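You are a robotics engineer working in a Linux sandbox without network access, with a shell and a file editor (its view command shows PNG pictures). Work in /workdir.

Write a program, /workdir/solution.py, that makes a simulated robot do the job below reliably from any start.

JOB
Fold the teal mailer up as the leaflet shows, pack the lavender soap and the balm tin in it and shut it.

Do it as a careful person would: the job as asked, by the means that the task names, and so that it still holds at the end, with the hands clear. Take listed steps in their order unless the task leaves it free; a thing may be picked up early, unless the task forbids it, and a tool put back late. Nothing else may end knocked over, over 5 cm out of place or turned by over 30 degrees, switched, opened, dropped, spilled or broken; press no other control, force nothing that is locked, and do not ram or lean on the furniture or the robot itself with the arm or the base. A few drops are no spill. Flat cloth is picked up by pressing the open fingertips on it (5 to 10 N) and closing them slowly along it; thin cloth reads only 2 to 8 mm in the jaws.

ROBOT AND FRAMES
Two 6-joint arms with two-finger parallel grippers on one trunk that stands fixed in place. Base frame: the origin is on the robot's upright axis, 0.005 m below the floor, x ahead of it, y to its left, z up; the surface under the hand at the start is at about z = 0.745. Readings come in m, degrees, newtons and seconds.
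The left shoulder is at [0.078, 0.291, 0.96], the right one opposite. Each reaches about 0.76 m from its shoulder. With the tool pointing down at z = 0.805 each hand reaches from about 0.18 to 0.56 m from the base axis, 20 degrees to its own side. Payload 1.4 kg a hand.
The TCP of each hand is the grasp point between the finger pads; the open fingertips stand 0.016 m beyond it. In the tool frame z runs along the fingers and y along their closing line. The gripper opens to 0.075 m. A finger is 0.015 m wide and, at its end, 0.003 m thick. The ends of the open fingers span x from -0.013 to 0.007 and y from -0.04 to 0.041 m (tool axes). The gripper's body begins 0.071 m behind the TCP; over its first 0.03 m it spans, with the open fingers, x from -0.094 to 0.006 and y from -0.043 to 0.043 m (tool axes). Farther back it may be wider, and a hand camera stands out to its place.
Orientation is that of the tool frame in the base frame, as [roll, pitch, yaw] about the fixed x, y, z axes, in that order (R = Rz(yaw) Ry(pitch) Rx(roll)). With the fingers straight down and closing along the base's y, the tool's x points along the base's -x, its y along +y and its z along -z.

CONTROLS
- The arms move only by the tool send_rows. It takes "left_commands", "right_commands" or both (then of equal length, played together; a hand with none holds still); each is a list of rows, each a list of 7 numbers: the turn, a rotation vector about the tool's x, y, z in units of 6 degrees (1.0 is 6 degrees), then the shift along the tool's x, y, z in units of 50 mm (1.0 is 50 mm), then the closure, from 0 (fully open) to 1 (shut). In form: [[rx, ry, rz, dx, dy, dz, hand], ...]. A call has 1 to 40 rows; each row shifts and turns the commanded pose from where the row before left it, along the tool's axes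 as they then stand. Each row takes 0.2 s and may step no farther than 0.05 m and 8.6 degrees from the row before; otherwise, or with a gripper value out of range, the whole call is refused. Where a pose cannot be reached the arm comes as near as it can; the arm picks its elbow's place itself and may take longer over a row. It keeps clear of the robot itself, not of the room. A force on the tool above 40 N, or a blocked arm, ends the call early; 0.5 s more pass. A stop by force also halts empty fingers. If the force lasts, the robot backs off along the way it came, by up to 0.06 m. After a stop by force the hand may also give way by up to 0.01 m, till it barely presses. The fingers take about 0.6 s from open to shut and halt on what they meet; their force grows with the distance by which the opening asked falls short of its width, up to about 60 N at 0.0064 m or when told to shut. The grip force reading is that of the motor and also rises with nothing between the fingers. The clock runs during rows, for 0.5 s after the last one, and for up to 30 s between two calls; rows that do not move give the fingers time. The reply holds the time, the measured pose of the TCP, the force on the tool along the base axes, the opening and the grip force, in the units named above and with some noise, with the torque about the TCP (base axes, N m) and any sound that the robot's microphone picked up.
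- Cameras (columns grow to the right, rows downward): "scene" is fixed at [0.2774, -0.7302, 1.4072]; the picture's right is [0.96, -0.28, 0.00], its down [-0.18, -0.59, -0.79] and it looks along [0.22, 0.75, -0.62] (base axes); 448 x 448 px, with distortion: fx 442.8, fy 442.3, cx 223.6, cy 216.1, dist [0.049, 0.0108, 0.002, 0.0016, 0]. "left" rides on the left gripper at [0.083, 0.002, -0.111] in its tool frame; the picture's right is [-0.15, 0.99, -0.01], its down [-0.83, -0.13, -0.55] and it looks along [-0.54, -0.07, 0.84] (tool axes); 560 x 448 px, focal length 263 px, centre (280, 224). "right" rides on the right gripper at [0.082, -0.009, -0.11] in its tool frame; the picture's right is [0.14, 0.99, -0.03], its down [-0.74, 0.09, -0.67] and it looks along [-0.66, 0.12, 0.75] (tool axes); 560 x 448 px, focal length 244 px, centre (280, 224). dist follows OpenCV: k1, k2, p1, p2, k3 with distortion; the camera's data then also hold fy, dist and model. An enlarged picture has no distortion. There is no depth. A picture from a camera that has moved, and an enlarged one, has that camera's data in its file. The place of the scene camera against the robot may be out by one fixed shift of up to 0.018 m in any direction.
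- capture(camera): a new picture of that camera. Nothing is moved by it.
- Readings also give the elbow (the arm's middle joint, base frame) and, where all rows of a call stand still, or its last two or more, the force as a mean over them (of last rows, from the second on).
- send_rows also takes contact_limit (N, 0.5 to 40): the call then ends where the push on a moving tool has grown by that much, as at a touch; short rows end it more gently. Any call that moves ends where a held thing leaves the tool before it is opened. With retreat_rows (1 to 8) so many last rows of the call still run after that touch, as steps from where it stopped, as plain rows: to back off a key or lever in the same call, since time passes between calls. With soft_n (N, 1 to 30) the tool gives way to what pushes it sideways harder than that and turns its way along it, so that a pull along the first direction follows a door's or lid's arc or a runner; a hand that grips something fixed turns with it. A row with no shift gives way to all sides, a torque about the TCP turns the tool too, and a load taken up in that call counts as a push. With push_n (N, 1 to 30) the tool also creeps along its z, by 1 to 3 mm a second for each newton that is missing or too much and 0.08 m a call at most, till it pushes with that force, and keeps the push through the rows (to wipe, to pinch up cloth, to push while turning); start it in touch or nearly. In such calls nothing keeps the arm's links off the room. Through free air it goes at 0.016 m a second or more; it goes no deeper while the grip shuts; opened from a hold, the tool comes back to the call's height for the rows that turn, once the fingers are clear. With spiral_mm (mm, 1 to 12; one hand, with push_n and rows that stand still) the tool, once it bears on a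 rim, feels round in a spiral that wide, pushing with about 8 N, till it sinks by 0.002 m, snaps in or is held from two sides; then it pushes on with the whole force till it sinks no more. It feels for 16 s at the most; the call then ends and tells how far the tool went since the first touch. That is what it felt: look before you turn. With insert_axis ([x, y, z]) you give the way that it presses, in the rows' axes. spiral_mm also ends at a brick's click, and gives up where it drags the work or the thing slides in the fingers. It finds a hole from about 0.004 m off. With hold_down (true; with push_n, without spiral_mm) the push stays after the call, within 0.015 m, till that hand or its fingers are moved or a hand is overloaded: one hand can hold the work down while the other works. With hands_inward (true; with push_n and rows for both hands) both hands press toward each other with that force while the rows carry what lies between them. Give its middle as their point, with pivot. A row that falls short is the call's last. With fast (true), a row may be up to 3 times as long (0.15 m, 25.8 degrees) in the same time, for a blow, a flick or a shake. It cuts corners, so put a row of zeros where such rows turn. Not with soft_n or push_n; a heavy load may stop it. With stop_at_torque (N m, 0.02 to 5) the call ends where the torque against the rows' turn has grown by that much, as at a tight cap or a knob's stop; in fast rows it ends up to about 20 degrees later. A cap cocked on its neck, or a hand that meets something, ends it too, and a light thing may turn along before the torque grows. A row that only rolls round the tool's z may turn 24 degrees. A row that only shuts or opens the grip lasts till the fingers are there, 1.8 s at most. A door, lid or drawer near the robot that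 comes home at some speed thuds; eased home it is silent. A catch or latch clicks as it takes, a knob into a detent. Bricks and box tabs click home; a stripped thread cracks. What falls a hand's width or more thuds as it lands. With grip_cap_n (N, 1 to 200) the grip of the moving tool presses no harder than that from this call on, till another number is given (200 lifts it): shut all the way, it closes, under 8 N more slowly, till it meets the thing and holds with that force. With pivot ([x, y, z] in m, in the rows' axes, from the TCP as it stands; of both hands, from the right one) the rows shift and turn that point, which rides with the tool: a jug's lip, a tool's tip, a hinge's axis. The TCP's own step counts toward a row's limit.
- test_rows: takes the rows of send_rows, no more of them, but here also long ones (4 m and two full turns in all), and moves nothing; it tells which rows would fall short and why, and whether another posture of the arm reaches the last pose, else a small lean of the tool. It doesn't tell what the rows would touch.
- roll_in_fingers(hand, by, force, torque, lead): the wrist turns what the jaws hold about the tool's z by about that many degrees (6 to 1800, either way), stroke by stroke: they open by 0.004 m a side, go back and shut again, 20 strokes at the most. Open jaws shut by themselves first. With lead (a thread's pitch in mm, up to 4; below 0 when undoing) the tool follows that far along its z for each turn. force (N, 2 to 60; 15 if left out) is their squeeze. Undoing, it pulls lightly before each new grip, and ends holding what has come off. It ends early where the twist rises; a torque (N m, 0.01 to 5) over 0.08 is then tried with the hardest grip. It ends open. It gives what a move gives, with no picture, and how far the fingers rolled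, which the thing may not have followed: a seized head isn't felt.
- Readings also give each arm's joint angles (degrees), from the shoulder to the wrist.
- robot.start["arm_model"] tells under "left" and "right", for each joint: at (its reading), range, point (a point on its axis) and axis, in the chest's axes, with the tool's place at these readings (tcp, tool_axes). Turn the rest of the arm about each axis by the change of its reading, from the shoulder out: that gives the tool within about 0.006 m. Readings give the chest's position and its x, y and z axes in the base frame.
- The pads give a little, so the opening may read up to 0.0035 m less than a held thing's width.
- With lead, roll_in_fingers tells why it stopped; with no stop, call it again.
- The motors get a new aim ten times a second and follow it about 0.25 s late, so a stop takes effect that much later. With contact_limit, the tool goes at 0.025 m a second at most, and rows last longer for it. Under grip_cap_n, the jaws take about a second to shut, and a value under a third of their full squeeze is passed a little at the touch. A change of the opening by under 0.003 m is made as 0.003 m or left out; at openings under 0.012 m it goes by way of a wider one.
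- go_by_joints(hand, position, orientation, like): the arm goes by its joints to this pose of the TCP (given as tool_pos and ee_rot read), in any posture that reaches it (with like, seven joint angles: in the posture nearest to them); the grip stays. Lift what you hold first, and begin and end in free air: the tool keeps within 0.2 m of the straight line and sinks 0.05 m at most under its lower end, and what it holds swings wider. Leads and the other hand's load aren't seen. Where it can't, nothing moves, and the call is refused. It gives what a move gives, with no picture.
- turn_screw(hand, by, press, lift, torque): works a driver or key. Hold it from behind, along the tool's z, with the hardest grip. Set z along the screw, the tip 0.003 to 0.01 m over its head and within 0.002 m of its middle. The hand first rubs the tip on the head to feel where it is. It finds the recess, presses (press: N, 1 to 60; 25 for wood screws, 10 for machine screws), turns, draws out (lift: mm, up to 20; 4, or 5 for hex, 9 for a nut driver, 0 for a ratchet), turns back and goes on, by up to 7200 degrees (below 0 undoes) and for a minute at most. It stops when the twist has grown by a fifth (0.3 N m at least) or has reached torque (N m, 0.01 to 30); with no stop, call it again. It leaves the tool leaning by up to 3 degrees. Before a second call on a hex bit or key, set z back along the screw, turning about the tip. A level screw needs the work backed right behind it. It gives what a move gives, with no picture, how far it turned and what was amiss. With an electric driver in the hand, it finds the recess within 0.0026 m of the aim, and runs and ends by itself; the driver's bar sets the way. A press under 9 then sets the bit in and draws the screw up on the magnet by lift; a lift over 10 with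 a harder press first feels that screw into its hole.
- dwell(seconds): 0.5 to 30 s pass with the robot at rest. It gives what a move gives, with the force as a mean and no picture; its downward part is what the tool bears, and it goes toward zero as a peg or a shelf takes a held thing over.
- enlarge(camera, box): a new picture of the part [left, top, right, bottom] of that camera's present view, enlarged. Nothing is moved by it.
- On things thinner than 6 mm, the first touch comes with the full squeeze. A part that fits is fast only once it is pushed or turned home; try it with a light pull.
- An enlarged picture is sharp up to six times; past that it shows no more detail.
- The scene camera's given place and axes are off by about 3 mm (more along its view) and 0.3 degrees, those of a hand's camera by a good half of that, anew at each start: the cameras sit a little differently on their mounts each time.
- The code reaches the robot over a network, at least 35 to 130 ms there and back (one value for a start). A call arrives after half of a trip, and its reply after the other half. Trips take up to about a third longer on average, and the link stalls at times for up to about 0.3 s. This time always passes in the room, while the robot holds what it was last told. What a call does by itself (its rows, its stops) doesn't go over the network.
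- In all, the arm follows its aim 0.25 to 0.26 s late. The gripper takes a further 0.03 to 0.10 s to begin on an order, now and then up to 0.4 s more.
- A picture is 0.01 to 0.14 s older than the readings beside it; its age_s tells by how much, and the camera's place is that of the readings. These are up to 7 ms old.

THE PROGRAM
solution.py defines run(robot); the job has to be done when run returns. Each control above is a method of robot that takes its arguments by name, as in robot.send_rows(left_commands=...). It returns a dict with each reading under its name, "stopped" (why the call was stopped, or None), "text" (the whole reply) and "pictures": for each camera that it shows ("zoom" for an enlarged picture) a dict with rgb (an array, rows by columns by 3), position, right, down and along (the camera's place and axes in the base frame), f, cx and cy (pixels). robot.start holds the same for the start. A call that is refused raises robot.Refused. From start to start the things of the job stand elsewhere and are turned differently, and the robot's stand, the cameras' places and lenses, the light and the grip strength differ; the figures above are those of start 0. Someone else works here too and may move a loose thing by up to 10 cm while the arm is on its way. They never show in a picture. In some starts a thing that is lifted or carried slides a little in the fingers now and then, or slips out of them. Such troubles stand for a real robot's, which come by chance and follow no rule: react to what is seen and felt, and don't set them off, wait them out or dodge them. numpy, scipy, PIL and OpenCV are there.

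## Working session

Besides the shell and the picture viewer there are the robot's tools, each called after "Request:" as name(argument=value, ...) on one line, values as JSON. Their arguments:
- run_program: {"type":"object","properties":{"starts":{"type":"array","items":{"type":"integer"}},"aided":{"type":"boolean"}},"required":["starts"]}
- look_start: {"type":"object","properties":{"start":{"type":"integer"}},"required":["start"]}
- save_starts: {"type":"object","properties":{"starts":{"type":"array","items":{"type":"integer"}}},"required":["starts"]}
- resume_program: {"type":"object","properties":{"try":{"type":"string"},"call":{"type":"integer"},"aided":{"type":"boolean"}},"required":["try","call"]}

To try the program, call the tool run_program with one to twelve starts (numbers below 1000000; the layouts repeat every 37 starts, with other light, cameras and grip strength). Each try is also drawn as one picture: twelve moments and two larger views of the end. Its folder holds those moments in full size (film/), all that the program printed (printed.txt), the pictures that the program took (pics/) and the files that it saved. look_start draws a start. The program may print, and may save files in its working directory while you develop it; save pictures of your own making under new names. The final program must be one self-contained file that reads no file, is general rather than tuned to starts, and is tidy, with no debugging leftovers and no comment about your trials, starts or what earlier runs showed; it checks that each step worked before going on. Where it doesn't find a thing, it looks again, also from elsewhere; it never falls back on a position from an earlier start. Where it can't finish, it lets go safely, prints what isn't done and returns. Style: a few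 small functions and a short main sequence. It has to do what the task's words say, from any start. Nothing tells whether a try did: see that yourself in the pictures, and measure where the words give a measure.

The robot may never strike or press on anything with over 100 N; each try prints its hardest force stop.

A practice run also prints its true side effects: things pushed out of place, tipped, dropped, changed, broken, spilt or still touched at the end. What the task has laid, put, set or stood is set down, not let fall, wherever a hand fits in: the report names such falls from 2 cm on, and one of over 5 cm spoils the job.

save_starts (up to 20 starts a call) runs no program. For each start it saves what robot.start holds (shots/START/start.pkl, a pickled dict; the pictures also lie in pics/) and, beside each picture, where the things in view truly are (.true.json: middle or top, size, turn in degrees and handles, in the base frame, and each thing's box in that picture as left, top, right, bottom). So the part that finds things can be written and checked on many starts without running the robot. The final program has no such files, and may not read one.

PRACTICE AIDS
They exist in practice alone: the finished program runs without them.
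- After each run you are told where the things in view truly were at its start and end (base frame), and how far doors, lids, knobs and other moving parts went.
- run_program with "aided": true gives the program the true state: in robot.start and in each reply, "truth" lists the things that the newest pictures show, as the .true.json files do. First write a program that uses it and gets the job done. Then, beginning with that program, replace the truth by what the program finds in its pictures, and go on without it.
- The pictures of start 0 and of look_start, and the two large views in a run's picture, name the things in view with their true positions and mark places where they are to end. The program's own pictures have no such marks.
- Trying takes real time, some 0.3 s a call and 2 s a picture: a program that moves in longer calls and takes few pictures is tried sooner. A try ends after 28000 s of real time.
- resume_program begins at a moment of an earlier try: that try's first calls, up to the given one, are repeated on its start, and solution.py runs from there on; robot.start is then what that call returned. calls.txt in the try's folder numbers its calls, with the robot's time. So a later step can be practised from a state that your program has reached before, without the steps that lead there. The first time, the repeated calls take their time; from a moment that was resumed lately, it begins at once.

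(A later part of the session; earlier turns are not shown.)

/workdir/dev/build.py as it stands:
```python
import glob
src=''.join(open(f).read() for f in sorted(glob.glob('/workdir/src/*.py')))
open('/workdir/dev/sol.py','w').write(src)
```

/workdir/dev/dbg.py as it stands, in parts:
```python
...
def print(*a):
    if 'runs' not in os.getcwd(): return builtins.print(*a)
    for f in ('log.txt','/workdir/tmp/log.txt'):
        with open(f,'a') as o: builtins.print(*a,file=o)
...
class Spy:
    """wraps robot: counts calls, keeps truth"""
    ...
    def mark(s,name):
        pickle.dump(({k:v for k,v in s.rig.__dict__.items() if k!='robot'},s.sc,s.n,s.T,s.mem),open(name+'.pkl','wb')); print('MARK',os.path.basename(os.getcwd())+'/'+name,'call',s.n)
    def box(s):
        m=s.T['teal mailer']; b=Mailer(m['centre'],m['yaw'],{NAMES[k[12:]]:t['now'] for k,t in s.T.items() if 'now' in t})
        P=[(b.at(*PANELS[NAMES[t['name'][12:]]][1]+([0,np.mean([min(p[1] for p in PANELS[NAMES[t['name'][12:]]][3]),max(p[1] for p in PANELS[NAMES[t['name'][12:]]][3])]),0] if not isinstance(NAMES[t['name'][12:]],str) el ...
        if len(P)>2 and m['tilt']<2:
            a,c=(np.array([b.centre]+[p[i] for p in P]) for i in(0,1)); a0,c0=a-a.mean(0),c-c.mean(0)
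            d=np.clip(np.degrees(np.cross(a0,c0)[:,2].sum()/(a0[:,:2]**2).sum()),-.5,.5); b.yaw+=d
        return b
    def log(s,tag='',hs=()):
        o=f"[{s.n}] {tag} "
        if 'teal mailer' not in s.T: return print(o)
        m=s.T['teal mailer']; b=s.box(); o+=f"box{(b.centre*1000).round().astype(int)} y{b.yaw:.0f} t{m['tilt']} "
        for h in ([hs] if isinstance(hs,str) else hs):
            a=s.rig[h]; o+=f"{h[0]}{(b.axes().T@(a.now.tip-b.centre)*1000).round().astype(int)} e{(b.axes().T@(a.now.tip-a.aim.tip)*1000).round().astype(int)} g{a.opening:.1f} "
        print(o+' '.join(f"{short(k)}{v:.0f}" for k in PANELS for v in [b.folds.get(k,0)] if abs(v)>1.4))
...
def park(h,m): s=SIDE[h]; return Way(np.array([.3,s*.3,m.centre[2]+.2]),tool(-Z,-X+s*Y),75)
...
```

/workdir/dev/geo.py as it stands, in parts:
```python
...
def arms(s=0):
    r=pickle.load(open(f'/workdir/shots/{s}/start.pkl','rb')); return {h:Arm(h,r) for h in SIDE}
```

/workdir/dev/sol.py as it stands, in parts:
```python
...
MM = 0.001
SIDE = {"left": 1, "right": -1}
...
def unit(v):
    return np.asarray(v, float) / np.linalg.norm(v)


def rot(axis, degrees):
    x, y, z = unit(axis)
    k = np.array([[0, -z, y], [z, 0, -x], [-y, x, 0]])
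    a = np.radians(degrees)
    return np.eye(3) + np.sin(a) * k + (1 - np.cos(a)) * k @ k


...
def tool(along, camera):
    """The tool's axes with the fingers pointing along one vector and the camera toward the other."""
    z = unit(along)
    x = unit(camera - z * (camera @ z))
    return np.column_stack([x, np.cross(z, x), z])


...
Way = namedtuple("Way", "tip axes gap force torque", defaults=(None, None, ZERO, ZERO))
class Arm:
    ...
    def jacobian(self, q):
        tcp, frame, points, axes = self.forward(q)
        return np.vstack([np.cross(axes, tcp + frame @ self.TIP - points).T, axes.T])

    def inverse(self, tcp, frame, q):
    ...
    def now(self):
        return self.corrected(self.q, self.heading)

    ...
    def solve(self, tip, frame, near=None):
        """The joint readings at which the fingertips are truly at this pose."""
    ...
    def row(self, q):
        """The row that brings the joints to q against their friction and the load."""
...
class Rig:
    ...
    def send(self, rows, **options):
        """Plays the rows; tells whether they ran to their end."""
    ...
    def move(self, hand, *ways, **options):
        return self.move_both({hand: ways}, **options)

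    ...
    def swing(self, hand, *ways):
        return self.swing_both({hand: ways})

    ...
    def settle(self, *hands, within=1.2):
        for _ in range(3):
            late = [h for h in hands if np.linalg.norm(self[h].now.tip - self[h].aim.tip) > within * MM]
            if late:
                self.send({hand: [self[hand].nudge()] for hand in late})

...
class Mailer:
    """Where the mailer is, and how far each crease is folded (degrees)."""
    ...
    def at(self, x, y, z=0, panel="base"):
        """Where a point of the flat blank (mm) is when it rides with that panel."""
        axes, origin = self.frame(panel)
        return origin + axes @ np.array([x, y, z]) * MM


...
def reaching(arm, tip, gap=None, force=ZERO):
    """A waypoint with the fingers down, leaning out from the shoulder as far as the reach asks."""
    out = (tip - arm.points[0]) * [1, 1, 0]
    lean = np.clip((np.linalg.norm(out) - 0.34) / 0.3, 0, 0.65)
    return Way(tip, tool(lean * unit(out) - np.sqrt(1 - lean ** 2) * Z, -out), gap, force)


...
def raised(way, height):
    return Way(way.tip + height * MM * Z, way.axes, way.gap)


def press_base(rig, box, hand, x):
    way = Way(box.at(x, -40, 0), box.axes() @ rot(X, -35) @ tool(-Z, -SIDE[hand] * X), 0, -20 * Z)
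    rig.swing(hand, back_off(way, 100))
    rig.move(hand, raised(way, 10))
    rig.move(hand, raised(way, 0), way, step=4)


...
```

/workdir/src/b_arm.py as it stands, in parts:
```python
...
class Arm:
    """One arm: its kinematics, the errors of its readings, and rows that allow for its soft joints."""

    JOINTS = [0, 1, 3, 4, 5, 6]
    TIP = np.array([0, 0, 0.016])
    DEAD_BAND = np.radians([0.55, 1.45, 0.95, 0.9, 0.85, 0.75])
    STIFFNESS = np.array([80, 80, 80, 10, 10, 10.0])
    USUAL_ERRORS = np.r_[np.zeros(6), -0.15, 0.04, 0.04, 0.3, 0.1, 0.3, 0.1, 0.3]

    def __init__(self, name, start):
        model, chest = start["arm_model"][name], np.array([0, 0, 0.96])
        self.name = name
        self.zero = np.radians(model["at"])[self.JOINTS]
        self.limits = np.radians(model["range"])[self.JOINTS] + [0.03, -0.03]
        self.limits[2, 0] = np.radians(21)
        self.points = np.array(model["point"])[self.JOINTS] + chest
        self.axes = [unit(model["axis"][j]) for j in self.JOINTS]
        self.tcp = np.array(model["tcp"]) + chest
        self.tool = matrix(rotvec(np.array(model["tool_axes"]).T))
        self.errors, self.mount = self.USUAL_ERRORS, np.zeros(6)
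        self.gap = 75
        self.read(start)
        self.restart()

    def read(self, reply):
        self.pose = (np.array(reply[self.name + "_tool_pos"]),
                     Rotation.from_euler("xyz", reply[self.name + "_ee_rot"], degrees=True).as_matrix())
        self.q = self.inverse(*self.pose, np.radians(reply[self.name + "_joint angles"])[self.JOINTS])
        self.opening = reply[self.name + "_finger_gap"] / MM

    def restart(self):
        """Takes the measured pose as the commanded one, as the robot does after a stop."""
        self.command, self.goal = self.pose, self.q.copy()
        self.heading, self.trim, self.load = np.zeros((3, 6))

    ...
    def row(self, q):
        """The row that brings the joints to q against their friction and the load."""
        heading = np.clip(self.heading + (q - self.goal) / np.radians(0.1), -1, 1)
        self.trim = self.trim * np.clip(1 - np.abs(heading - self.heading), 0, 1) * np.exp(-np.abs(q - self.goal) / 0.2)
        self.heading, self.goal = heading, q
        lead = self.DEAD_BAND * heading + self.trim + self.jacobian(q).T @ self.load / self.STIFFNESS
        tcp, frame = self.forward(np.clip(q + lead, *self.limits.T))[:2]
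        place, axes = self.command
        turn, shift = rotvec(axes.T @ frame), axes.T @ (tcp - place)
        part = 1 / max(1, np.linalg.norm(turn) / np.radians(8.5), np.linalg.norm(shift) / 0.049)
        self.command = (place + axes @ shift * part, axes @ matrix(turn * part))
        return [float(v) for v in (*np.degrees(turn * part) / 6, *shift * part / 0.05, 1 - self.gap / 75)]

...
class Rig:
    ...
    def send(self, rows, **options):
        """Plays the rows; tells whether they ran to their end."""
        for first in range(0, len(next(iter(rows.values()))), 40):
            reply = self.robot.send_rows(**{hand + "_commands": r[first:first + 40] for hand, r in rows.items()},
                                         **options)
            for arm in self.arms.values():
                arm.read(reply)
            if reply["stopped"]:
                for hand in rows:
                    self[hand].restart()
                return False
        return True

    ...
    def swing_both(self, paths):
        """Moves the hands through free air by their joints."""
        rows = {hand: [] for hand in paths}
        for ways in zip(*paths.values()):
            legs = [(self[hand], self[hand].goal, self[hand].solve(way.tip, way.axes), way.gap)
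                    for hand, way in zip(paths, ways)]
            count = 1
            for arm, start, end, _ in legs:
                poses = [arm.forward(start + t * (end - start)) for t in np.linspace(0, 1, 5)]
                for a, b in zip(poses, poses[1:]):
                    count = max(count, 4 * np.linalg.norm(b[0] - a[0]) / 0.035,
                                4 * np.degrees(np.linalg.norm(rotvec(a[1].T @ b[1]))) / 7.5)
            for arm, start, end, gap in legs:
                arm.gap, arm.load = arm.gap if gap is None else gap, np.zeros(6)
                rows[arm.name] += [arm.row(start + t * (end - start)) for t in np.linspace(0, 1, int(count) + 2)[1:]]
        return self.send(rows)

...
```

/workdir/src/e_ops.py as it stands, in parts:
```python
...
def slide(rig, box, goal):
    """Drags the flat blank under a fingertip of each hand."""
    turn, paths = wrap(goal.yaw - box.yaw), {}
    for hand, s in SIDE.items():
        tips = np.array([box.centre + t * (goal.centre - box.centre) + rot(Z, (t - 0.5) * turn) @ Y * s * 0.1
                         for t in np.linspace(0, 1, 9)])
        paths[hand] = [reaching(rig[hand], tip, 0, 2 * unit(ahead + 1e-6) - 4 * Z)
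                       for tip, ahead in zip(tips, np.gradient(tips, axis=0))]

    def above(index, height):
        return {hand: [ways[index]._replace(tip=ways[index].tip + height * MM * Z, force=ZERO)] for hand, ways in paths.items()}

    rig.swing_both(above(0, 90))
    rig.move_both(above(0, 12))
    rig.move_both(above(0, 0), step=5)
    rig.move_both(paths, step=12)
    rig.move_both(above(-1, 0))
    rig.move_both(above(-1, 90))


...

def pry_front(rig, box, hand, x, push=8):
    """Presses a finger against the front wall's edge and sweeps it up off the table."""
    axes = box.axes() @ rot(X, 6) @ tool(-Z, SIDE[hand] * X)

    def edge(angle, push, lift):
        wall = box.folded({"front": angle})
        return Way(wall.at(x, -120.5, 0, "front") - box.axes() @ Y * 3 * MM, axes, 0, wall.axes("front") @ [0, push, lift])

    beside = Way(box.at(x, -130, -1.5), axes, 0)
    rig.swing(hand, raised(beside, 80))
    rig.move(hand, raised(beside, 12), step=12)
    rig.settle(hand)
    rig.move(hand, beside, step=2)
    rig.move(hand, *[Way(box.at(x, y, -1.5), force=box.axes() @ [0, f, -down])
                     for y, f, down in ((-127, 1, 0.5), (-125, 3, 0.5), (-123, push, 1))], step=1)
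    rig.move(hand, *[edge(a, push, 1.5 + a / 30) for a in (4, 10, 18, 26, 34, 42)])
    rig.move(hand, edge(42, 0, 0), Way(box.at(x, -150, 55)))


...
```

View /workdir/tmp/sheet0.png

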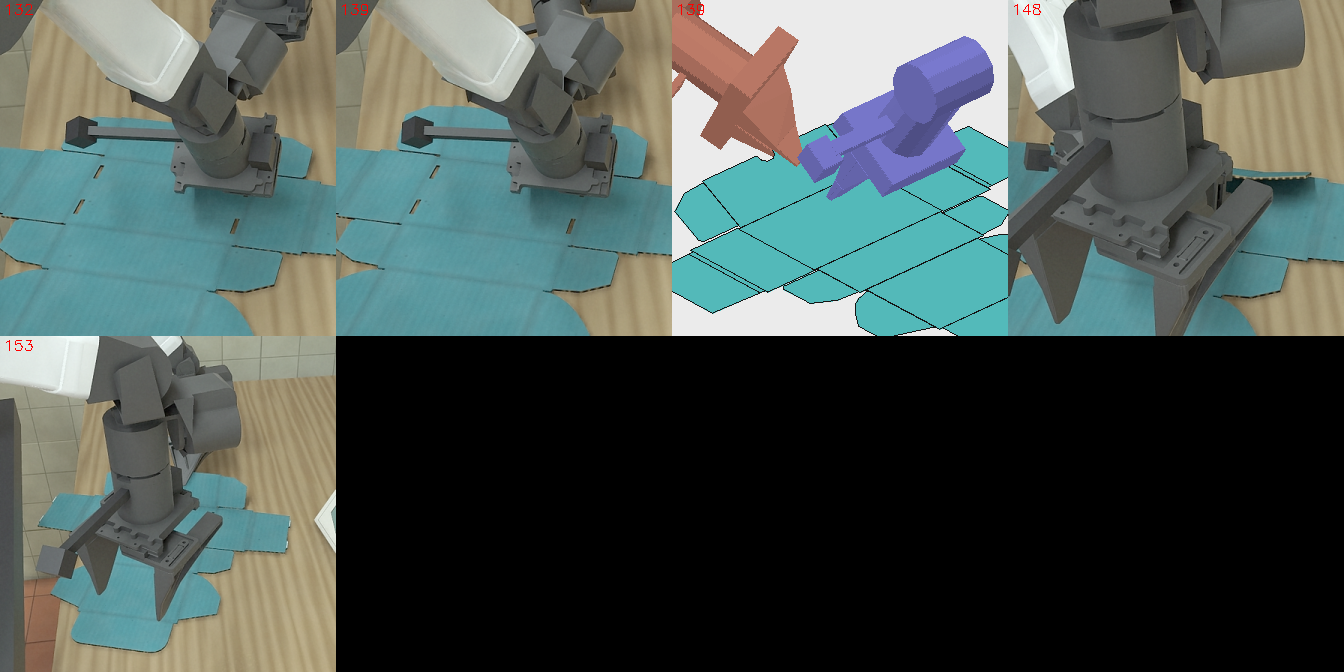

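```bash
cd /workdir
cat >> dev/dbg.py <<'E'
def wrench(a):
    qc=a.inverse(*a.command,a.q); return np.linalg.solve(a.jacobian(a.q).T,a.STIFFNESS*(qc-a.q-getattr(a,'band',a.DEAD_BAND)*a.heading))
E
cat > solution.py <<'E'
import sys; sys.path.insert(0,'/workdir/dev')
from dbg import *
def run(robot):
    d=Spy(robot,'021_start0/a'); rig=d.rig; m=d.box(); d.log('start'); np.set_printoptions(precision=2)
    rng=np.random.default_rng(0)
    for n in (8,2):
      E={h:[] for h in SIDE}
      for i in range(6):
        dq=np.radians(4)*rng.choice([-1,1],6) if i%2==0 else -dq
        rig.send({h:[a.row(q0+dq*t) for t in np.linspace(0,1,n+1)[1:]] for h,a in rig.arms.items() for q0 in [a.goal.copy()]})
        for h,a in rig.arms.items(): E[h].append(np.degrees((a.goal-a.q)*a.heading+a.DEAD_BAND))
      for h in E: print(n,h,np.mean(E[h],0),np.std(E[h],0))
    np.set_printoptions(precision=1)
    h='left'; o='right'
    def drag(p,N,tag):
        w=reaching(rig[h],p,0); u=np.cross(Z,unit((p-rig[h].points[0])*[1,1,0])); rig.swing(h,raised(w,50)); rig.move(h,raised(w,8)); rig.settle(h); rig.move(h,w,w._replace(force=-N*Z),step=3)
        for k in (20,40,60,40,20,0,-20):
            rig.move(h,Way(p+u*k*MM,force=-N*Z),step=4); f=wrench(rig[h])[:3]; print(tag,k,round((rig[h].now.tip-p)@u*1e3),'F',np.array([f@u,f[2]]),'read',np.array([d.r[h+'_wrist_force']@u,d.r[h+'_wrist_force'][2]]),round((d.box().centre-m.centre)@u*1e3))
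        rig.move(h,raised(w,0),raised(w,60))
    drag(m.at(0,0,40),0,'air')
    drag(m.at(0,0,0),10,'free')
    m=d.box(); w=reaching(rig[o],m.at(0,100,0),0,-25*Z); rig.swing(o,raised(w,60)); rig.move(o,raised(w,0),w,step=8)
    drag(m.at(20,-60,0),8,'held')
E
```

```text
(no output)
```

Request:
resume_program(try="021_start0", call=94, aided=true)

```text
start 0: the program ran to its end; ended at 261 s after 56 calls; force stops 0; side effects: none; picture: runs/023_start0/film.png
truly, at the start (base frame, m): teal mailer middle [0.424, 0.087, 0.747], turned 111.0 degrees; lavender soap middle [0.304, -0.266, 0.756], turned 176.0 degrees; teal mailer inside top [0.421, 0.086, 0.748], turned 111.0 degrees; balm tin middle [0.436, 0.391, 0.754], turned -72.0 degrees; teal mailer right back ear middle [0.304, 0.159, 0.747], turned to 0.0 degrees (shut 90.0, open 0.0); teal mailer right lid wing middle [0.224, 0.119, 0.747], turned to 0.0 degrees (shut 90.0, open 0.0); teal mailer right outer wall middle [0.382, 0.201, 0.747], turned to -0.0 degrees (shut 90.0, open 0.0); teal mailer right wall top middle [0.369, 0.234, 0.747], turned to 0.0 degrees (shut 90.0, open 0.0); teal mailer back wall middle [0.341, 0.056, 0.747], turned to -0.0 degrees (shut 90.0, open 0.0); teal mailer left lid wing middle [0.295, -0.07, 0.747], turned to 0.0 degrees (shut 90.0, open 0.0); teal mailer right inner wall middle [0.357, 0.267, 0.747], turned to 0.0 degrees (shut 90.0, open 0.0); teal mailer lid middle [0.259, 0.025, 0.747], turned to -0.0 degrees (shut 90.0, open 0.0); teal mailer tuck flap middle [0.181, -0.005, 0.747], turned to -0.0 degrees (shut 90.0, open 0.0); teal mailer left back ear middle [0.381, -0.047, 0.747], turned to 0.0 degrees (shut 90.0, open 0.0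); teal mailer right front ear middle [0.468, 0.221, 0.747], turned to -0.0 degrees (shut 90.0, open 0.0); teal mailer front wall middle [0.507, 0.119, 0.747], turned to 0.0 degrees (shut 90.0, open 0.0)
truly, at the end (base frame, m): teal mailer middle [0.405, 0.094, 0.747], turned 147.0 degrees; lavender soap middle [0.475, -0.416, 0.756], turned 143.0 degrees; teal mailer inside top [0.403, 0.091, 0.748], turned 147.0 degrees; balm tin middle [0.436, 0.391, 0.754], turned -72.0 degrees; teal mailer lid middle [0.308, -0.053, 0.747], turned to 0.2 degrees (shut 90.0, open 0.0); teal mailer left lid wing middle [0.393, -0.109, 0.747], turned to 0.1 degrees (shut 90.0, open 0.0); teal mailer tuck flap middle [0.263, -0.123, 0.747], turned to -0.4 degrees (shut 90.0, open 0.0); teal mailer front wall middle [0.454, 0.168, 0.747], turned to 0.0 degrees (shut 90.0, open 0.0); teal mailer right front ear middle [0.361, 0.228, 0.747], turned to 0.0 degrees (shut 90.0, open 0.0); teal mailer back wall middle [0.356, 0.02, 0.747], turned to -0.0 degrees (shut 90.0, open 0.0); teal mailer right outer wall middle [0.304, 0.16, 0.747], turned to 0.0 degrees (shut 90.0, open 0.0); teal mailer left back ear middle [0.449, -0.039, 0.747], turned to 0.1 degrees (shut 90.0, open 0.0); teal mailer right lid wing middle [0.224, 0.002, 0.747], turned to 0.0 degrees (shut 90.0, open 0.0); teal mailer left front ear middle [0.545, 0.107, 0.747], turned to 0.0 degrees (shut 90.0, open 0.0); teal mailer right wall top middle [0.274, 0.18, 0.747], turned to 0.1 degrees (shut 90.0, open 0.0); teal mailer left outer wall middle [0.506, 0.028, 0.747], turned to -0.0 degrees (shut 90.0, open 0.0)
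truly, parts that move: teal mailer right back ear turns from 90 (shut) to 0 (open) degrees: 0 at the start, 0 to 0.1 on the way, 0.1 at the end; teal mailer right lid wing turns from 90 (shut) to 0 (open) degrees: 0 at the start, 0 to 0 on the way, 0 at the end; teal mailer right outer wall turns from 90 (shut) to 0 (open) degrees: -0 at the start, -0 to -0 on the way, 0 at the end; teal mailer right wall top turns from 90 (shut) to 0 (open) degrees: 0 at the start, 0 to 0.1 on the way, 0.1 at the end; teal mailer back wall turns from 90 (shut) to 0 (open) degrees: -0 at the start, -0 to -0 on the way, -0 at the end; teal mailer left lid wing turns from 90 (shut) to 0 (open) degrees: 0 at the start, 0 to 0.1 on the way, 0.1 at the end; teal mailer right inner wall turns from 90 (shut) to 0 (open) degrees: 0 at the start, 0 to 0 on the way, 0 at the end; teal mailer lid turns from 90 (shut) to 0 (open) degrees: -0 at the start, -0 to 0.2 on the way, 0.2 at the end
```

```bash
cd /workdir && cat tmp/log.txt
```

```text
[94] start box[391  80 747] y148 t0 
8 left [0.51 0.87 1.04 0.81 0.98 0.79] [0.18 1.04 0.57 0.49 0.69 0.77]
8 right [0.4  0.91 1.02 0.88 0.85 1.01] [0.12 0.18 0.39 0.32 0.19 0.11]
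2 left [0.42 0.73 1.02 1.23 1.19 1.15] [0.33 0.77 0.57 0.6  0.81 0.92]
2 right [0.31 0.71 0.73 1.19 1.15 1.2 ] [0.16 0.16 0.3  0.33 0.12 0.14]
air 20 24 F [-2.7  2.5] read [0.1 0.9] 0
air 40 44 F [-2.8  2.7] read [-0.4 -0.6] 0
air 60 65 F [-2.6  1.8] read [-0.1 -0.2] 0
air 40 44 F [-1.7  1. ] read [-0.1 -0.6] 0
air 20 24 F [-1.8  1.3] read [-0.2 -0.6] 0
air 0 4 F [-1.7  3. ] read [ 0.6 -0.4] 0
air -20 -16 F [-0.7  3.1] read [0.5 0. ] 0
free 20 3 F [  0.6 -10.8] read [-2.8 14.3] -1
free 40 8 F [  2.7 -10.6] read [-6.  13.2] 3
free 60 23 F [  3.1 -10.5] read [-7.1 16.3] 15
free 40 24 F [  0.7 -11.2] read [-1.9 11.5] 16
free 20 21 F [ -1.9 -11.5] read [-0.5 12.3] 16
free 0 19 F [ -4.4 -11.5] read [ 2.3 12.5] 16
free -20 11 F [ -6.8 -11.4] read [ 3.9 11.5] 11
   # 135 {'right hand out of reach, approached as far as the arm can': 'row 9 (row 9: the arm would meet the other arm; short by 0.014 m and 1.0 degrees)'}
held 20 3 F [ 1.4 -8.4] read [-4.  12.7] -1
held 40 13 F [ 2.6 -8.4] read [-4.6 12.3] 8
held 60 36 F [ 1.5 -8.4] read [-5.4 11.3] 29
held 40 34 F [ 0.  -9.3] read [-0.8 10.6] 29
held 20 31 F [-3.  -9.2] read [1.2 9.8] 29
held 0 26 F [-5.8 -9. ] read [3.5 8.4] 26
held -20 9 F [-6.5 -9.1] read [3.9 7.8] 12
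```

```bash
cd /workdir
cat > solution.py <<'E'
import sys; sys.path.insert(0,'/workdir/dev')
from dbg import *
def run(robot):
    d=Spy(robot,'021_start0/a'); rig=d.rig; m=d.box(); d.log('start'); np.set_printoptions(precision=2)
    def wig(tag):
      E={h:[] for h in SIDE}
      for i in range(2):
        dq=np.radians(4)*np.array([1,1,1,-1,1,1])*(-1)**i
        rig.send({h:[a.row(q0+dq*t) for t in np.linspace(0,1,7)[1:]] for h,a in rig.arms.items() for q0 in [a.goal.copy()]})
        for h,a in rig.arms.items(): E[h].append(np.degrees((a.goal-a.q)*a.heading+a.DEAD_BAND))
      for h in E: print(tag,h,np.mean(E[h],0),np.diff(E[h],axis=0)/2); rig[h].DEAD_BAND=np.radians(np.mean(E[h],0))
    wig('before'); print(d.r['text'][:1500])
    for h,a in rig.arms.items():
        r=d.go_by_joints(hand=h,position=a.command[0].tolist(),orientation=Rotation.from_matrix(a.command[1]).as_euler('xyz',degrees=True).tolist(),like=d.r[h+'_joint angles']); print(r['time_s'],(np.array(r[h+'_tool_pos'])-a.command[0])*1e3)
    wig('after gbj')
    for lim in (0.5,):
        print(rig.move('left',raised(rig['left'].aim,-20),raised(rig['left'].aim,20),contact_limit=lim))
    wig('after stop')
    np.set_printoptions(precision=1)
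    h='left'; o='right'
    def drag(p,N,tag):
        w=Way(p,tool(-Z,-X),0); u=np.cross(Z,unit((p-rig[h].points[0])*[1,1,0])); rig.swing(h,raised(w,50)); rig.move(h,raised(w,8)); rig.settle(h); rig.move(h,w,w._replace(force=-N*Z),step=3)
        for k in (-20,-40,-60,-20,0,20):
            rig.move(h,Way(p+u*k*MM,force=-N*Z),step=4); f=wrench(rig[h])[:3]; print(tag,k,round((rig[h].now.tip-p)@u*1e3),'F',np.array([f@u,f[2]]),'read',np.array([d.r[h+'_wrist_force']@u,d.r[h+'_wrist_force'][2]]),round((d.box().centre-m.centre)@u*1e3))
        rig.move(h,raised(rig[h].now,0),raised(rig[h].now,60))
    m=d.box(); press_base(rig,Mailer(m.at(0,120,0),m.yaw),o,0)
    drag(m.at(20,-80,0),6,'held')
E
```

```text
(no output)
```

Request:
resume_program(try="021_start0", call=94, aided=true)

```text
start 0: the program ran to its end; ended at 218 s after 25 calls; force stops 0; side effects: gift back is still touched; picture: runs/024_start0/film.png
truly, at the start (base frame, m): teal mailer middle [0.424, 0.087, 0.747], turned 111.0 degrees; lavender soap middle [0.304, -0.266, 0.756], turned 176.0 degrees; teal mailer inside top [0.421, 0.086, 0.748], turned 111.0 degrees; balm tin middle [0.436, 0.391, 0.754], turned -72.0 degrees; teal mailer right back ear middle [0.304, 0.159, 0.747], turned to 0.0 degrees (shut 90.0, open 0.0); teal mailer right lid wing middle [0.224, 0.119, 0.747], turned to 0.0 degrees (shut 90.0, open 0.0); teal mailer right outer wall middle [0.382, 0.201, 0.747], turned to -0.0 degrees (shut 90.0, open 0.0); teal mailer right wall top middle [0.369, 0.234, 0.747], turned to 0.0 degrees (shut 90.0, open 0.0); teal mailer back wall middle [0.341, 0.056, 0.747], turned to -0.0 degrees (shut 90.0, open 0.0); teal mailer left lid wing middle [0.295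, -0.07, 0.747], turned to 0.0 degrees (shut 90.0, open 0.0); teal mailer right inner wall middle [0.357, 0.267, 0.747], turned to 0.0 degrees (shut 90.0, open 0.0); teal mailer lid middle [0.259, 0.025, 0.747], turned to -0.0 degrees (shut 90.0, open 0.0); teal mailer tuck flap middle [0.181, -0.005, 0.747], turned to -0.0 degrees (shut 90.0, open 0.0); teal mailer left back ear middle [0.381, -0.047, 0.747], turned to 0.0 degrees (shut 90.0, open 0.0); teal mailer right front ear middle [0.468, 0.221, 0.747], turned to -0.0 degrees (shut 90.0, open 0.0); teal mailer front wall middle [0.507, 0.119, 0.747], turned to 0.0 degrees (shut 90.0, open 0.0)
truly, at the end (base frame, m): teal mailer middle [0.403, 0.097, 0.747], turned 148.0 degrees; lavender soap middle [0.475, -0.416, 0.756], turned 143.0 degrees; teal mailer inside top [0.401, 0.093, 0.748], turned 148.0 degrees; balm tin middle [0.436, 0.391, 0.754], turned -72.0 degrees; teal mailer back wall middle [0.356, 0.021, 0.747], turned to -0.0 degrees (shut 90.0, open 0.0); teal mailer lid middle [0.31, -0.053, 0.747], turned to 0.2 degrees (shut 90.0, open 0.0); teal mailer front wall middle [0.45, 0.172, 0.747], turned to -0.0 degrees (shut 90.0, open 0.0); teal mailer left back ear middle [0.45, -0.036, 0.747], turned to 0.1 degrees (shut 90.0, open 0.0); teal mailer right back ear middle [0.263, 0.08, 0.747], turned to 0.1 degrees (shut 90.0, open 0.0); teal mailer left lid wing middle [0.395, -0.107, 0.747], turned to 0.1 degrees (shut 90.0, open 0.0); teal mailer right front ear middle [0.356, 0.229, 0.747], turned to 0.0 degrees (shut 90.0, open 0.0); teal mailer right lid wing middle [0.224, 0.0, 0.747], turned to 0.0 degrees (shut 90.0, open 0.0); teal mailer right outer wall middle [0.3, 0.161, 0.747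], turned to 0.0 degrees (shut 90.0, open 0.0); teal mailer left front ear middle [0.543, 0.113, 0.747], turned to 0.0 degrees (shut 90.0, open 0.0); teal mailer tuck flap middle [0.266, -0.124, 0.747], turned to -0.4 degrees (shut 90.0, open 0.0); teal mailer left outer wall middle [0.506, 0.033, 0.747], turned to 0.0 degrees (shut 90.0, open 0.0)
truly, parts that move: teal mailer right back ear turns from 90 (shut) to 0 (open) degrees: 0 at the start, 0 to 0.1 on the way, 0.1 at the end; teal mailer right lid wing turns from 90 (shut) to 0 (open) degrees: 0 at the start, 0 to 0 on the way, 0 at the end; teal mailer right outer wall turns from 90 (shut) to 0 (open) degrees: -0 at the start, -0 to -0 on the way, 0 at the end; teal mailer right wall top turns from 90 (shut) to 0 (open) degrees: 0 at the start, 0 to 0.1 on the way, 0.1 at the end; teal mailer back wall turns from 90 (shut) to 0 (open) degrees: -0 at the start, -0 to -0 on the way, -0 at the end; teal mailer left lid wing turns from 90 (shut) to 0 (open) degrees: 0 at the start, 0 to 0.1 on the way, 0.1 at the end; teal mailer right inner wall turns from 90 (shut) to 0 (open) degrees: 0 at the start, 0 to 0 on the way, 0 at the end; teal mailer lid turns from 90 (shut) to 0 (open) degrees: -0 at the start, -0 to 0.2 on the way, 0.2 at the end
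```

```bash
cd /workdir && cat tmp/log.txt
```

```text
[94] start box[391  80 747] y148 t0 
before left [0.59 0.74 1.04 0.8  1.14 0.98] [[ 0.07  0.97 -0.62 -0.61  0.61  0.6 ]]
before right [0.32 1.14 0.83 0.78 0.91 0.95] [[-0.14  0.29  0.26  0.07 -0.22 -0.07]]
time_s: 182.4
left_tool_pos: [0.2984, 0.3042, 0.966]
left_ee_rot: [178.4, -2.7, 136.5]
left_wrist_force: [0.6, -0.5, -0.3]
left_wrist_torque: [0.04, 0.01, 0.06]
left_finger_gap: 0.0751
left_finger_force: 0.0
left_joint angles: [7.3, 1.1, 0.0, 107.2, 72.9, 92.8, -36.2]
left_elbow: [0.0848, 0.2969, 1.2239]
right_tool_pos: [0.3083, -0.3007, 0.9632]
right_ee_rot: [-177.9, 0.2, -129.8]
right_wrist_force: [-0.1, 0.2, -1.5]
right_wrist_torque: [-0.02, -0.04, -0.02]
right_finger_gap: 0.0748
right_finger_force: 0.2
right_joint angles: [7.7, 0.1, 0.0, 108.3, 70.1, 91.4, -42.6]
right_elbow: [0.08, -0.2969, 1.2241]
left joints allow a turn about the tool's z of: [80.0, -170.0]
right joints allow a turn about the tool's z of: [170.0, -70.0]
chest position: [0.0, 0.0001, 0.96]
chest axes: [[1.0, 0.0, 0.0], [0.0, 1.0, 0.0], [0.0, 0.0, 1.0]]
stops so far: 1, the hardest at 40 N
183.2 [-0.56  0.6  -6.07]
184.0 [-1.44 -0.57 -8.31]
after gbj left [0.48 1.05 0.65 0.52 1.07 0.78] [[-0.    0.08  0.1  -0.21 -0.12  0.14]]
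after gbj right [0.43 1.01 1.05 0.94 0.98 0.95] [[ 0.05  0.07  0.23 -0.08 -0.11 -0.15]]
   # 101 {'stopped': "stopped in row 1 (left hand): the force on the tool changed by as much as was asked; the commanded pose now lies on the row's line, as far along as the tool got"}
False
after stop left [0.37 0.78 1.11 0.78 1.   0.66] [[-0.3  -0.36  0.68  0.94 -0.7  -0.5 ]]
after stop right [0.49 0.86 1.23 1.14 0.95 1.1 ] [[0.54 1.12 1.53 0.89 0.73 0.73]]
held -20 -2 F [-4.1 -8. ] read [ 3.6 13.6] 19
held -40 -12 F [-4.  -7.8] read [4.3 5.3] 19
held -60 -33 F [-4.  -8.1] read [5.7 5.4] 19
held -20 -32 F [ 3.8 -6.3] read [-3.5  6.5] 19
held 0 -19 F [ 4.7 -5.9] read [-3.5  3.7] 20
held 20 5 F [ 4.  -5.8] read [-3.2  2.7] 20
```

```bash
cd /workdir
python3 - <<'E'
s=open('src/b_arm.py').read()
s=s.replace("""    DEAD_BAND = np.radians([0.55, 1.45, 0.95, 0.9, 0.85, 0.75])
""","")
s=s.replace("self.DEAD_BAND","self.band")
s=s.replace("""        self.gap = 75
""","""        self.band = np.radians([0.45, 1.2, 0.95, 0.9, 0.9, 0.85])
        self.gap, self.adrift = 75, False
""")
s=s.replace("""        self.q = self.inverse(*self.pose, np.radians(reply[self.name + "_joint angles"])[self.JOINTS])
""","""        self.angles = reply[self.name + "_joint angles"]
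        self.q = self.inverse(*self.pose, np.radians(self.angles)[self.JOINTS])
        self.adrift |= any(key.startswith(self.name + " hand out of reach") for key in reply)
""")
s=s.replace("""                for hand in rows:
                    self[hand].restart()
""","""                for arm in self.arms.values():
                    arm.restart()
""")
s=s.replace("""        \"\"\"Moves the hands through free air by their joints.\"\"\"
""","""        \"\"\"Moves the hands through free air by their joints.\"\"\"
        for hand in paths:
            if self[hand].adrift:
                self.anchor(hand)
""")
s+='''
    def anchor(self, hand):
        """Sets the commanded pose anew, after rows that fell short have left it unknown."""
        arm = self[hand]
        arm.restart()
        place, axes = arm.command
        arm.read(self.robot.go_by_joints(hand=hand, position=place.tolist(), like=arm.angles,
                                         orientation=Rotation.from_matrix(axes).as_euler("xyz", degrees=True).tolist()))
        arm.adrift = False

    def learn_friction(self):
        """Rocks all joints to and fro to see how far each one trails its command."""
        trails = {hand: [] for hand in SIDE}
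        for stroke in np.radians(4) * np.array([[1, 1, 1, -1, 1, 1], [-1, -1, -1, 1, -1, -1],
                                                [1, -1, 1, -1, 1, 1], [-1, 1, -1, 1, -1, -1]]):
            starts = {hand: self[hand].goal for hand in SIDE}
            self.send({hand: [self[hand].row(q + stroke * t) for t in np.linspace(0, 1, 7)[1:]] for hand, q in starts.items()})
            for hand, arm in self.arms.items():
                trails[hand].append((arm.goal - arm.q) * arm.heading)
        for hand, arm in self.arms.items():
            arm.band = arm.band + np.mean(trails[hand], axis=0)
'''
open('src/b_arm.py','w').write(s)
s=open('dev/dbg.py').read()
s=s.replace("getattr(a,'band',a.DEAD_BAND)","a.band")
open('dev/dbg.py','w').write(s)
E
python3 dev/build.py
cat > solution.py <<'E'
import sys; sys.path.insert(0,'/workdir/dev')
from dbg import *
def run(robot):
    d=Spy(robot,'021_start0/a'); rig=d.rig; m=d.box(); d.log('start')
    for h,a in rig.arms.items(): a.band=np.radians([0.45, 1.2, 0.95, 0.9, 0.9, 0.85]); a.adrift=False; a.read(robot.start); rig.anchor(h)
    rig.learn_friction(); print([np.degrees(a.band).round(2).tolist() for a in rig.arms.values()]); d.mark('a')
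    h='left'; o='right'
    def drag(p,N,tag,gap,lean=0):
        w=Way(p,rot(X,-lean)@tool(-Z,-X),gap); u=np.cross(Z,unit((p-rig[h].points[0])*[1,1,0])); rig.swing(h,raised(w,50)); rig.move(h,raised(w,8)); rig.settle(h); rig.move(h,w,w._replace(force=-N*Z),step=3)
        for k in (-40,-55,-70,20,35,50):
            rig.move(h,Way(p+u*k*MM,force=-N*Z),step=4); f=wrench(rig[h])[:3]; print(tag,k,round((rig[h].now.tip-p)@u*1e3),'F',np.array([f@u,f[2]]),'read',np.array([d.r[h+'_wrist_force']@u,d.r[h+'_wrist_force'][2]]),round((d.box().centre-m.centre)@u*1e3))
        rig.move(h,raised(rig[h].now,0),raised(rig[h].now,60))
    drag(m.at(20,-20,0),12,'free',0); rig.swing(h,park(h,m))
    m=d.box(); press_base(rig,Mailer(m.at(0,120,0),m.yaw),o,0); rig.move(o,Way(None,force=-30*Z))
    drag(m.at(20,-80,0),12,'held',0)
    drag(m.at(20,-80,0),12,'held',0,30)
E
```

```text
(no output)
```

Request:
resume_program(try="021_start0", call=94, aided=true)

```text
start 0: the program ran to its end; ended at 263 s after 49 calls; force stops 0; side effects: gift back is still touched; picture: runs/025_start0/film.png
truly, at the start (base frame, m): teal mailer middle [0.424, 0.087, 0.747], turned 111.0 degrees; lavender soap middle [0.304, -0.266, 0.756], turned 176.0 degrees; teal mailer inside top [0.421, 0.086, 0.748], turned 111.0 degrees; balm tin middle [0.436, 0.391, 0.754], turned -72.0 degrees; teal mailer right back ear middle [0.304, 0.159, 0.747], turned to 0.0 degrees (shut 90.0, open 0.0); teal mailer right lid wing middle [0.224, 0.119, 0.747], turned to 0.0 degrees (shut 90.0, open 0.0); teal mailer right outer wall middle [0.382, 0.201, 0.747], turned to -0.0 degrees (shut 90.0, open 0.0); teal mailer right wall top middle [0.369, 0.234, 0.747], turned to 0.0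 degrees (shut 90.0, open 0.0); teal mailer back wall middle [0.341, 0.056, 0.747], turned to -0.0 degrees (shut 90.0, open 0.0); teal mailer left lid wing middle [0.295, -0.07, 0.747], turned to 0.0 degrees (shut 90.0, open 0.0); teal mailer right inner wall middle [0.357, 0.267, 0.747], turned to 0.0 degrees (shut 90.0, open 0.0); teal mailer lid middle [0.259, 0.025, 0.747], turned to -0.0 degrees (shut 90.0, open 0.0); teal mailer tuck flap middle [0.181, -0.005, 0.747], turned to -0.0 degrees (shut 90.0, open 0.0); teal mailer left back ear middle [0.381, -0.047, 0.747], turned to 0.0 degrees (shut 90.0, open 0.0); teal mailer right front ear middle [0.468, 0.221, 0.747], turned to -0.0 degrees (shut 90.0, open 0.0); teal mailer front wall middle [0.507, 0.119, 0.747], turned to 0.0 degrees (shut 90.0, open 0.0)
truly, at the end (base frame, m): teal mailer middle [0.4, 0.09, 0.747], turned 146.0 degrees; lavender soap middle [0.475, -0.416, 0.756], turned 143.0 degrees; teal mailer inside top [0.397, 0.086, 0.748], turned 146.0 degrees; balm tin middle [0.436, 0.391, 0.754], turned -72.0 degrees; teal mailer back wall middle [0.35, 0.016, 0.747], turned to -0.0 degrees (shut 90.0, open 0.0); teal mailer front wall middle [0.449, 0.163, 0.747], turned to -0.0 degrees (shut 90.0, open 0.0); teal mailer lid middle [0.301, -0.057, 0.747], turned to 0.2 degrees (shut 90.0, open 0.0); teal mailer left back ear middle [0.442, -0.044, 0.747], turned to 0.1 degrees (shut 90.0, open 0.0); teal mailer right front ear middle [0.357, 0.224, 0.747], turned to 0.0 degrees (shut 90.0, open 0.0); teal mailer right back ear middle [0.259, 0.078, 0.747], turned to 0.1 degrees (shut 90.0, open 0.0); teal mailer left lid wing middle [0.385, -0.113, 0.747], turned to 0.1 degrees (shut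 90.0, open 0.0); teal mailer right lid wing middle [0.217, -0.001, 0.747], turned to 0.0 degrees (shut 90.0, open 0.0); teal mailer left outer wall middle [0.5, 0.022, 0.747], turned to 0.0 degrees (shut 90.0, open 0.0); teal mailer right outer wall middle [0.299, 0.157, 0.747], turned to 0.0 degrees (shut 90.0, open 0.0); teal mailer left front ear middle [0.54, 0.101, 0.747], turned to 0.0 degrees (shut 90.0, open 0.0); teal mailer tuck flap middle [0.255, -0.126, 0.747], turned to -0.4 degrees (shut 90.0, open 0.0)
truly, parts that move: teal mailer right back ear turns from 90 (shut) to 0 (open) degrees: 0 at the start, 0 to 0.1 on the way, 0.1 at the end; teal mailer right lid wing turns from 90 (shut) to 0 (open) degrees: 0 at the start, 0 to 0 on the way, 0 at the end; teal mailer right outer wall turns from 90 (shut) to 0 (open) degrees: -0 at the start, -0 to -0 on the way, 0 at the end; teal mailer right wall top turns from 90 (shut) to 0 (open) degrees: 0 at the start, 0 to 0.1 on the way, 0.1 at the end; teal mailer back wall turns from 90 (shut) to 0 (open) degrees: -0 at the start, -0 to -0 on the way, -0 at the end; teal mailer left lid wing turns from 90 (shut) to 0 (open) degrees: 0 at the start, 0 to 0.1 on the way, 0.1 at the end; teal mailer right inner wall turns from 90 (shut) to 0 (open) degrees: 0 at the start, 0 to 0 on the way, 0 at the end; teal mailer lid turns from 90 (shut) to 0 (open) degrees: -0 at the start, -0 to 0.2 on the way, 0.2 at the end
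```

```bash
cd /workdir && cat tmp/log.txt
```

```text
[94] start box[391  80 747] y148 t0 
[[0.44, 0.94, 0.91, 0.76, 1.11, 0.89], [0.43, 1.01, 1.13, 1.07, 0.94, 1.01]]
MARK 025_start0/a call 100
free -40 -10 F [ -6.6 -13.5] read [ 6.  12.8] -5
free -55 -27 F [ -5.1 -13.3] read [ 5.1 11.7] -21
free -70 -42 F [ -5.6 -13.5] read [ 6.  12.8] -35
free 20 -9 F [  4.7 -10.7] read [-4.5 11.3] -12
free 35 5 F [  5.2 -10.8] read [-4.9 10.9] 0
free 50 21 F [  4.6 -10.9] read [-4.7 12.3] 13
held -40 -4 F [ -5.9 -12.4] read [ 6.  12.9] 0
held -55 -5 F [ -8.3 -12.5] read [ 9.  13.6] 0
held -70 -10 F [ -9.3 -12.5] read [ 9.5 12.8] -1
held 20 -4 F [  5.1 -11.2] read [-6.5 11.3] -1
held 35 -1 F [  7.4 -10.9] read [-7.2 11.5] -1
held 50 11 F [  7.5 -10.9] read [-7.6  9.9] -1
held -40 -1 F [ -8.5 -18.1] read [ 8.1 17.4] -1
held -55 -3 F [-12.2 -20.2] read [11.8 19. ] -1
held -70 -4 F [-15.1 -22.3] read [14.4 20.7] -1
held 20 4 F [ 5.7 -9.7] read [-5.  9.] -1
held 35 12 F [ 5.8 -8.8] read [-5.9  8.9] -1
held 50 24 F [ 6.7 -8.8] read [-5.8  8.3] -1
```

```bash
cd /workdir
python3 - <<'E'
s=open('src/e_ops.py').read()
s=s.replace("2 * unit(ahead + 1e-6) - 4 * Z","4 * unit(ahead + 1e-6) - 8 * Z")
s=s.replace("def pry_front(rig, box, hand, x, push=8):","def pry_front(rig, box, hand, x, push=8, gap=0, lean=6, log=None):")
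s=s.replace("""rot(X, 6) @ tool(-Z, SIDE[hand] * X)
""","""rot(X, lean) @ tool(-Z, SIDE[hand] * X)
    box = Mailer(box.centre + (box.axes() @ rot(X, lean) @ Y * (gap / 2 + 3) * MM if gap else 0), box.yaw)
""")
s=s.replace("axes, 0, wall.axes","axes, gap, wall.axes").replace("-1.5), axes, 0)","-1.5), axes, gap)")
s=s.replace("""    rig.move(hand, *[edge(a""","""    log('in')
    rig.move(hand, *[edge(a""").replace("""    rig.move(hand, edge(42, 0, 0)""","""    log('up')
    rig.move(hand, edge(42, 0, 0)""")
open('src/e_ops.py','w').write(s)
E
python3 dev/build.py
cat > solution.py <<'E'
import sys; sys.path.insert(0,'/workdir/dev')
from dbg import *
def run(robot):
    d=Spy(robot,'025_start0/a'); rig=d.rig; m=d.box(); d.log('start')
    goal=Mailer((.37,.07,m.centre[2]),165)
    slide(rig,d.box(),goal); d.log('dragged',SIDE); m=d.box(); h='left'; o='right'; x=-28
    rig.swing(h,park(h,m))
    press_base(rig,m,o,x); d.log('held',o); d.mark('a')
    for push,gap in ((3,0),(3,40),(4.5,0),(4.5,40),(6,0),(6,40),(8,0),(8,40),(11,0)):
        pry_front(rig,d.box(),h,x,push,gap,6,lambda t:d.log(f'{t} {m.axes().T@d.r[h+"_wrist_force"]}',h)); d.log(f'pried {push} {gap}')
        if d.box().folds['front']>8: break
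E
```

```text
(no output)
```

Request:
resume_program(try="025_start0", call=100, aided=true)

```text
start 0: the program ran to its end; ended at 314 s after 86 calls; force stops 0; side effects: gift is still touched; picture: runs/026_start0/film.png
truly, at the start (base frame, m): teal mailer middle [0.424, 0.087, 0.747], turned 111.0 degrees; lavender soap middle [0.304, -0.266, 0.756], turned 176.0 degrees; teal mailer inside top [0.421, 0.086, 0.748], turned 111.0 degrees; balm tin middle [0.436, 0.391, 0.754], turned -72.0 degrees; teal mailer right back ear middle [0.304, 0.159, 0.747], turned to 0.0 degrees (shut 90.0, open 0.0); teal mailer right lid wing middle [0.224, 0.119, 0.747], turned to 0.0 degrees (shut 90.0, open 0.0); teal mailer right outer wall middle [0.382, 0.201, 0.747], turned to -0.0 degrees (shut 90.0, open 0.0); teal mailer right wall top middle [0.369, 0.234, 0.747], turned to 0.0 degrees (shut 90.0, open 0.0); teal mailer back wall middle [0.341, 0.056, 0.747], turned to -0.0 degrees (shut 90.0, open 0.0); teal mailer left lid wing middle [0.295, -0.07, 0.747], turned to 0.0 degrees (shut 90.0, open 0.0); teal mailer right inner wall middle [0.357, 0.267, 0.747], turned to 0.0 degrees (shut 90.0, open 0.0); teal mailer lid middle [0.259, 0.025, 0.747], turned to -0.0 degrees (shut 90.0, open 0.0); teal mailer tuck flap middle [0.181, -0.005, 0.747], turned to -0.0 degrees (shut 90.0, open 0.0); teal mailer left back ear middle [0.381, -0.047, 0.747], turned to 0.0 degrees (shut 90.0, open 0.0); teal mailer right front ear middle [0.468, 0.221, 0.747], turned to -0.0 degrees (shut 90.0, open 0.0); teal mailer front wall middle [0.507, 0.119, 0.747], turned to 0.0 degrees (shut 90.0, open 0.0)
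truly, at the end (base frame, m): teal mailer middle [0.38, 0.066, 0.747], turned 155.0 degrees; lavender soap middle [0.475, -0.416, 0.756], turned 143.0 degrees; teal mailer inside top [0.378, 0.062, 0.748], turned 155.0 degrees; balm tin middle [0.436, 0.391, 0.754], turned -72.0 degrees; teal mailer front wall middle [0.418, 0.146, 0.747], turned to 0.0 degrees (shut 90.0, open 0.0); teal mailer left outer wall middle [0.49, 0.014, 0.747], turned to 0.0 degrees (shut 90.0, open 0.0); teal mailer left front ear middle [0.517, 0.099, 0.747], turned to 0.0 degrees (shut 90.0, open 0.0); teal mailer back wall middle [0.342, -0.015, 0.747], turned to -0.0 degrees (shut 90.0, open 0.0); teal mailer left wall top middle [0.522, -0.001, 0.747], turned to 0.1 degrees (shut 90.0, open 0.0); teal mailer left back ear middle [0.443, -0.06, 0.747], turned to 0.1 degrees (shut 90.0, open 0.0); teal mailer right front ear middle [0.318, 0.192, 0.747], turned to 0.0 degrees (shut 90.0, open 0.0); teal mailer right outer wall middle [0.271, 0.117, 0.747], turned to 0.0 degrees (shut 90.0, open 0.0); teal mailer left inner wall middle [0.554, -0.016, 0.747], turned to 0.1 degrees (shut 90.0, open 0.0); teal mailer right back ear middle [0.243, 0.033, 0.747], turned to 0.1 degrees (shut 90.0, open 0.0); teal mailer right wall top middle [0.238, 0.132, 0.747], turned to 0.1 degrees (shut 90.0, open 0.0); teal mailer lid middle [0.306, -0.094, 0.747], turned to 0.1 degrees (shut 90.0, open 0.0)
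truly, parts that move: teal mailer right back ear turns from 90 (shut) to 0 (open) degrees: 0 at the start, 0 to 0.1 on the way, 0.1 at the end; teal mailer right lid wing turns from 90 (shut) to 0 (open) degrees: 0 at the start, 0 to 0 on the way, 0 at the end; teal mailer right outer wall turns from 90 (shut) to 0 (open) degrees: -0 at the start, -0 to -0 on the way, 0 at the end; teal mailer right wall top turns from 90 (shut) to 0 (open) degrees: 0 at the start, 0 to 0.1 on the way, 0.1 at the end; teal mailer back wall turns from 90 (shut) to 0 (open) degrees: -0 at the start, -0 to -0 on the way, -0 at the end; teal mailer left lid wing turns from 90 (shut) to 0 (open) degrees: 0 at the start, 0 to 0.1 on the way, 0.1 at the end; teal mailer right inner wall turns from 90 (shut) to 0 (open) degrees: 0 at the start, 0 to 0 on the way, 0 at the end; teal mailer lid turns from 90 (shut) to 0 (open) degrees: -0 at the start, -0 to 0.2 on the way, 0.1 at the end
```

```bash
cd /workdir && cat tmp/log.txt
```

```text
[100] start box[391  80 747] y148 t0 
[106] dragged box[383  72 747] y154 t0 l[ 65 -73  87] e[-3  2 -3] g0.0 r[-48  87  86] e[-2 -3 -4] g0.0 
[110] held box[383  72 747] y154 t0 r[-30 -39   1] e[-2  1  1] g0.0 
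MARK 026_start0/a call 110
[116] in [-1.7 -4.7  2. ] box[383  72 747] y154 t0 l[ -28 -120   -1] e[0 3 0] g0.0 
[117] up [-0.4  0.6 -1. ] box[383  72 747] y154 t0 l[-24 -83  37] e[ 4 24 -6] g0.0 
[118] pried 3 0 box[383  72 747] y154 t0 
[125] in [-0.4 -1.9  0.8] box[383  72 747] y154 t0 l[-28 -99   1] e[0 2 1] g40.3 
[126] up [-0.5 -0.6 -0.8] box[383  72 747] y154 t0 l[-23 -67  39] e[ 5 17 -7] g40.0 
[127] pried 3 40 box[383  72 747] y154 t0 
[134] in [-2.4 -3.6  4.4] box[383  72 747] y154 t0 l[ -26 -120   -2] e[2 3 0] g0.0 
[135] up [-1.3 -0.2  0. ] box[383  72 747] y154 t0 l[-23 -82  35] e[ 5 26 -8] g0.0 
[136] pried 4.5 0 box[383  72 747] y154 t0 
[142] in [-2.8 -5.7  2.7] box[383  72 747] y154 t0 l[-28 -97   1] e[0 3 0] g40.3 
[143] up [ 0.8  0.5 -0.5] box[383  71 747] y154 t0 l[-22 -53  36] e[ 6 32 -9] g40.0 
[144] pried 4.5 40 box[383  71 747] y154 t0 
[150] in [-2.9 -6.   3.6] box[383  71 747] y154 t0 l[ -29 -119   -1] e[-1  4  0] g0.0 
[151] up [-0.1  0.3 -0.9] box[382  71 747] y154 t0 l[-23 -75  31] e[  6  33 -12] g0.0 
[152] pried 6 0 box[382  71 747] y154 t0 
[156] in [-0.7 -6.6  3.5] box[382  71 747] y154 t0 l[-28 -97   1] e[0 3 0] g40.3 
[157] up [ 0.3  0.5 -1. ] box[382  69 747] y154 t0 l[-22 -52  34] e[  5  34 -11] g39.7 
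[158] pried 6 40 box[382  69 747] y154 t0 
[165] in [-0.4 -6.7 -1. ] box[382  69 747] y154 t0 l[ -29 -118    0] e[-1  4  1] g0.0 
[166] up [ 0.7  0.4 -0.6] box[382  69 747] y154 t0 l[-20 -60  28] e[  8  47 -15] g0.0 
[167] pried 8 0 box[382  69 747] y154 t0 
[174] in [-2.4 -7.   4.5] box[382  69 747] y154 t0 l[-30 -96   2] e[-2  4  1] g40.6 
   # 175 {'left hand out of reach, approached as far as the arm can': 'row 5 (row 5: the arm would meet the other arm; short by 0.004 m and 0.0 degrees)'}
[175] up [ 0.1 -0.7 -1. ] box[380  66 747] y155 t0 l[-27 -80  18] e[  2   7 -27] g40.0 
[176] pried 8 40 box[380  66 747] y155 t0 
[184] in [-0.6 -9.3  1.5] box[380  66 747] y155 t0 l[ -27 -117    0] e[2 6 1] g0.0 
[185] up [ 0.2 -0.1 -1.4] box[380  66 747] y155 t0 l[-18 -54  26] e[ 11  53 -17] g0.0 
[186] pried 11 0 box[380  66 747] y155 t0 
```

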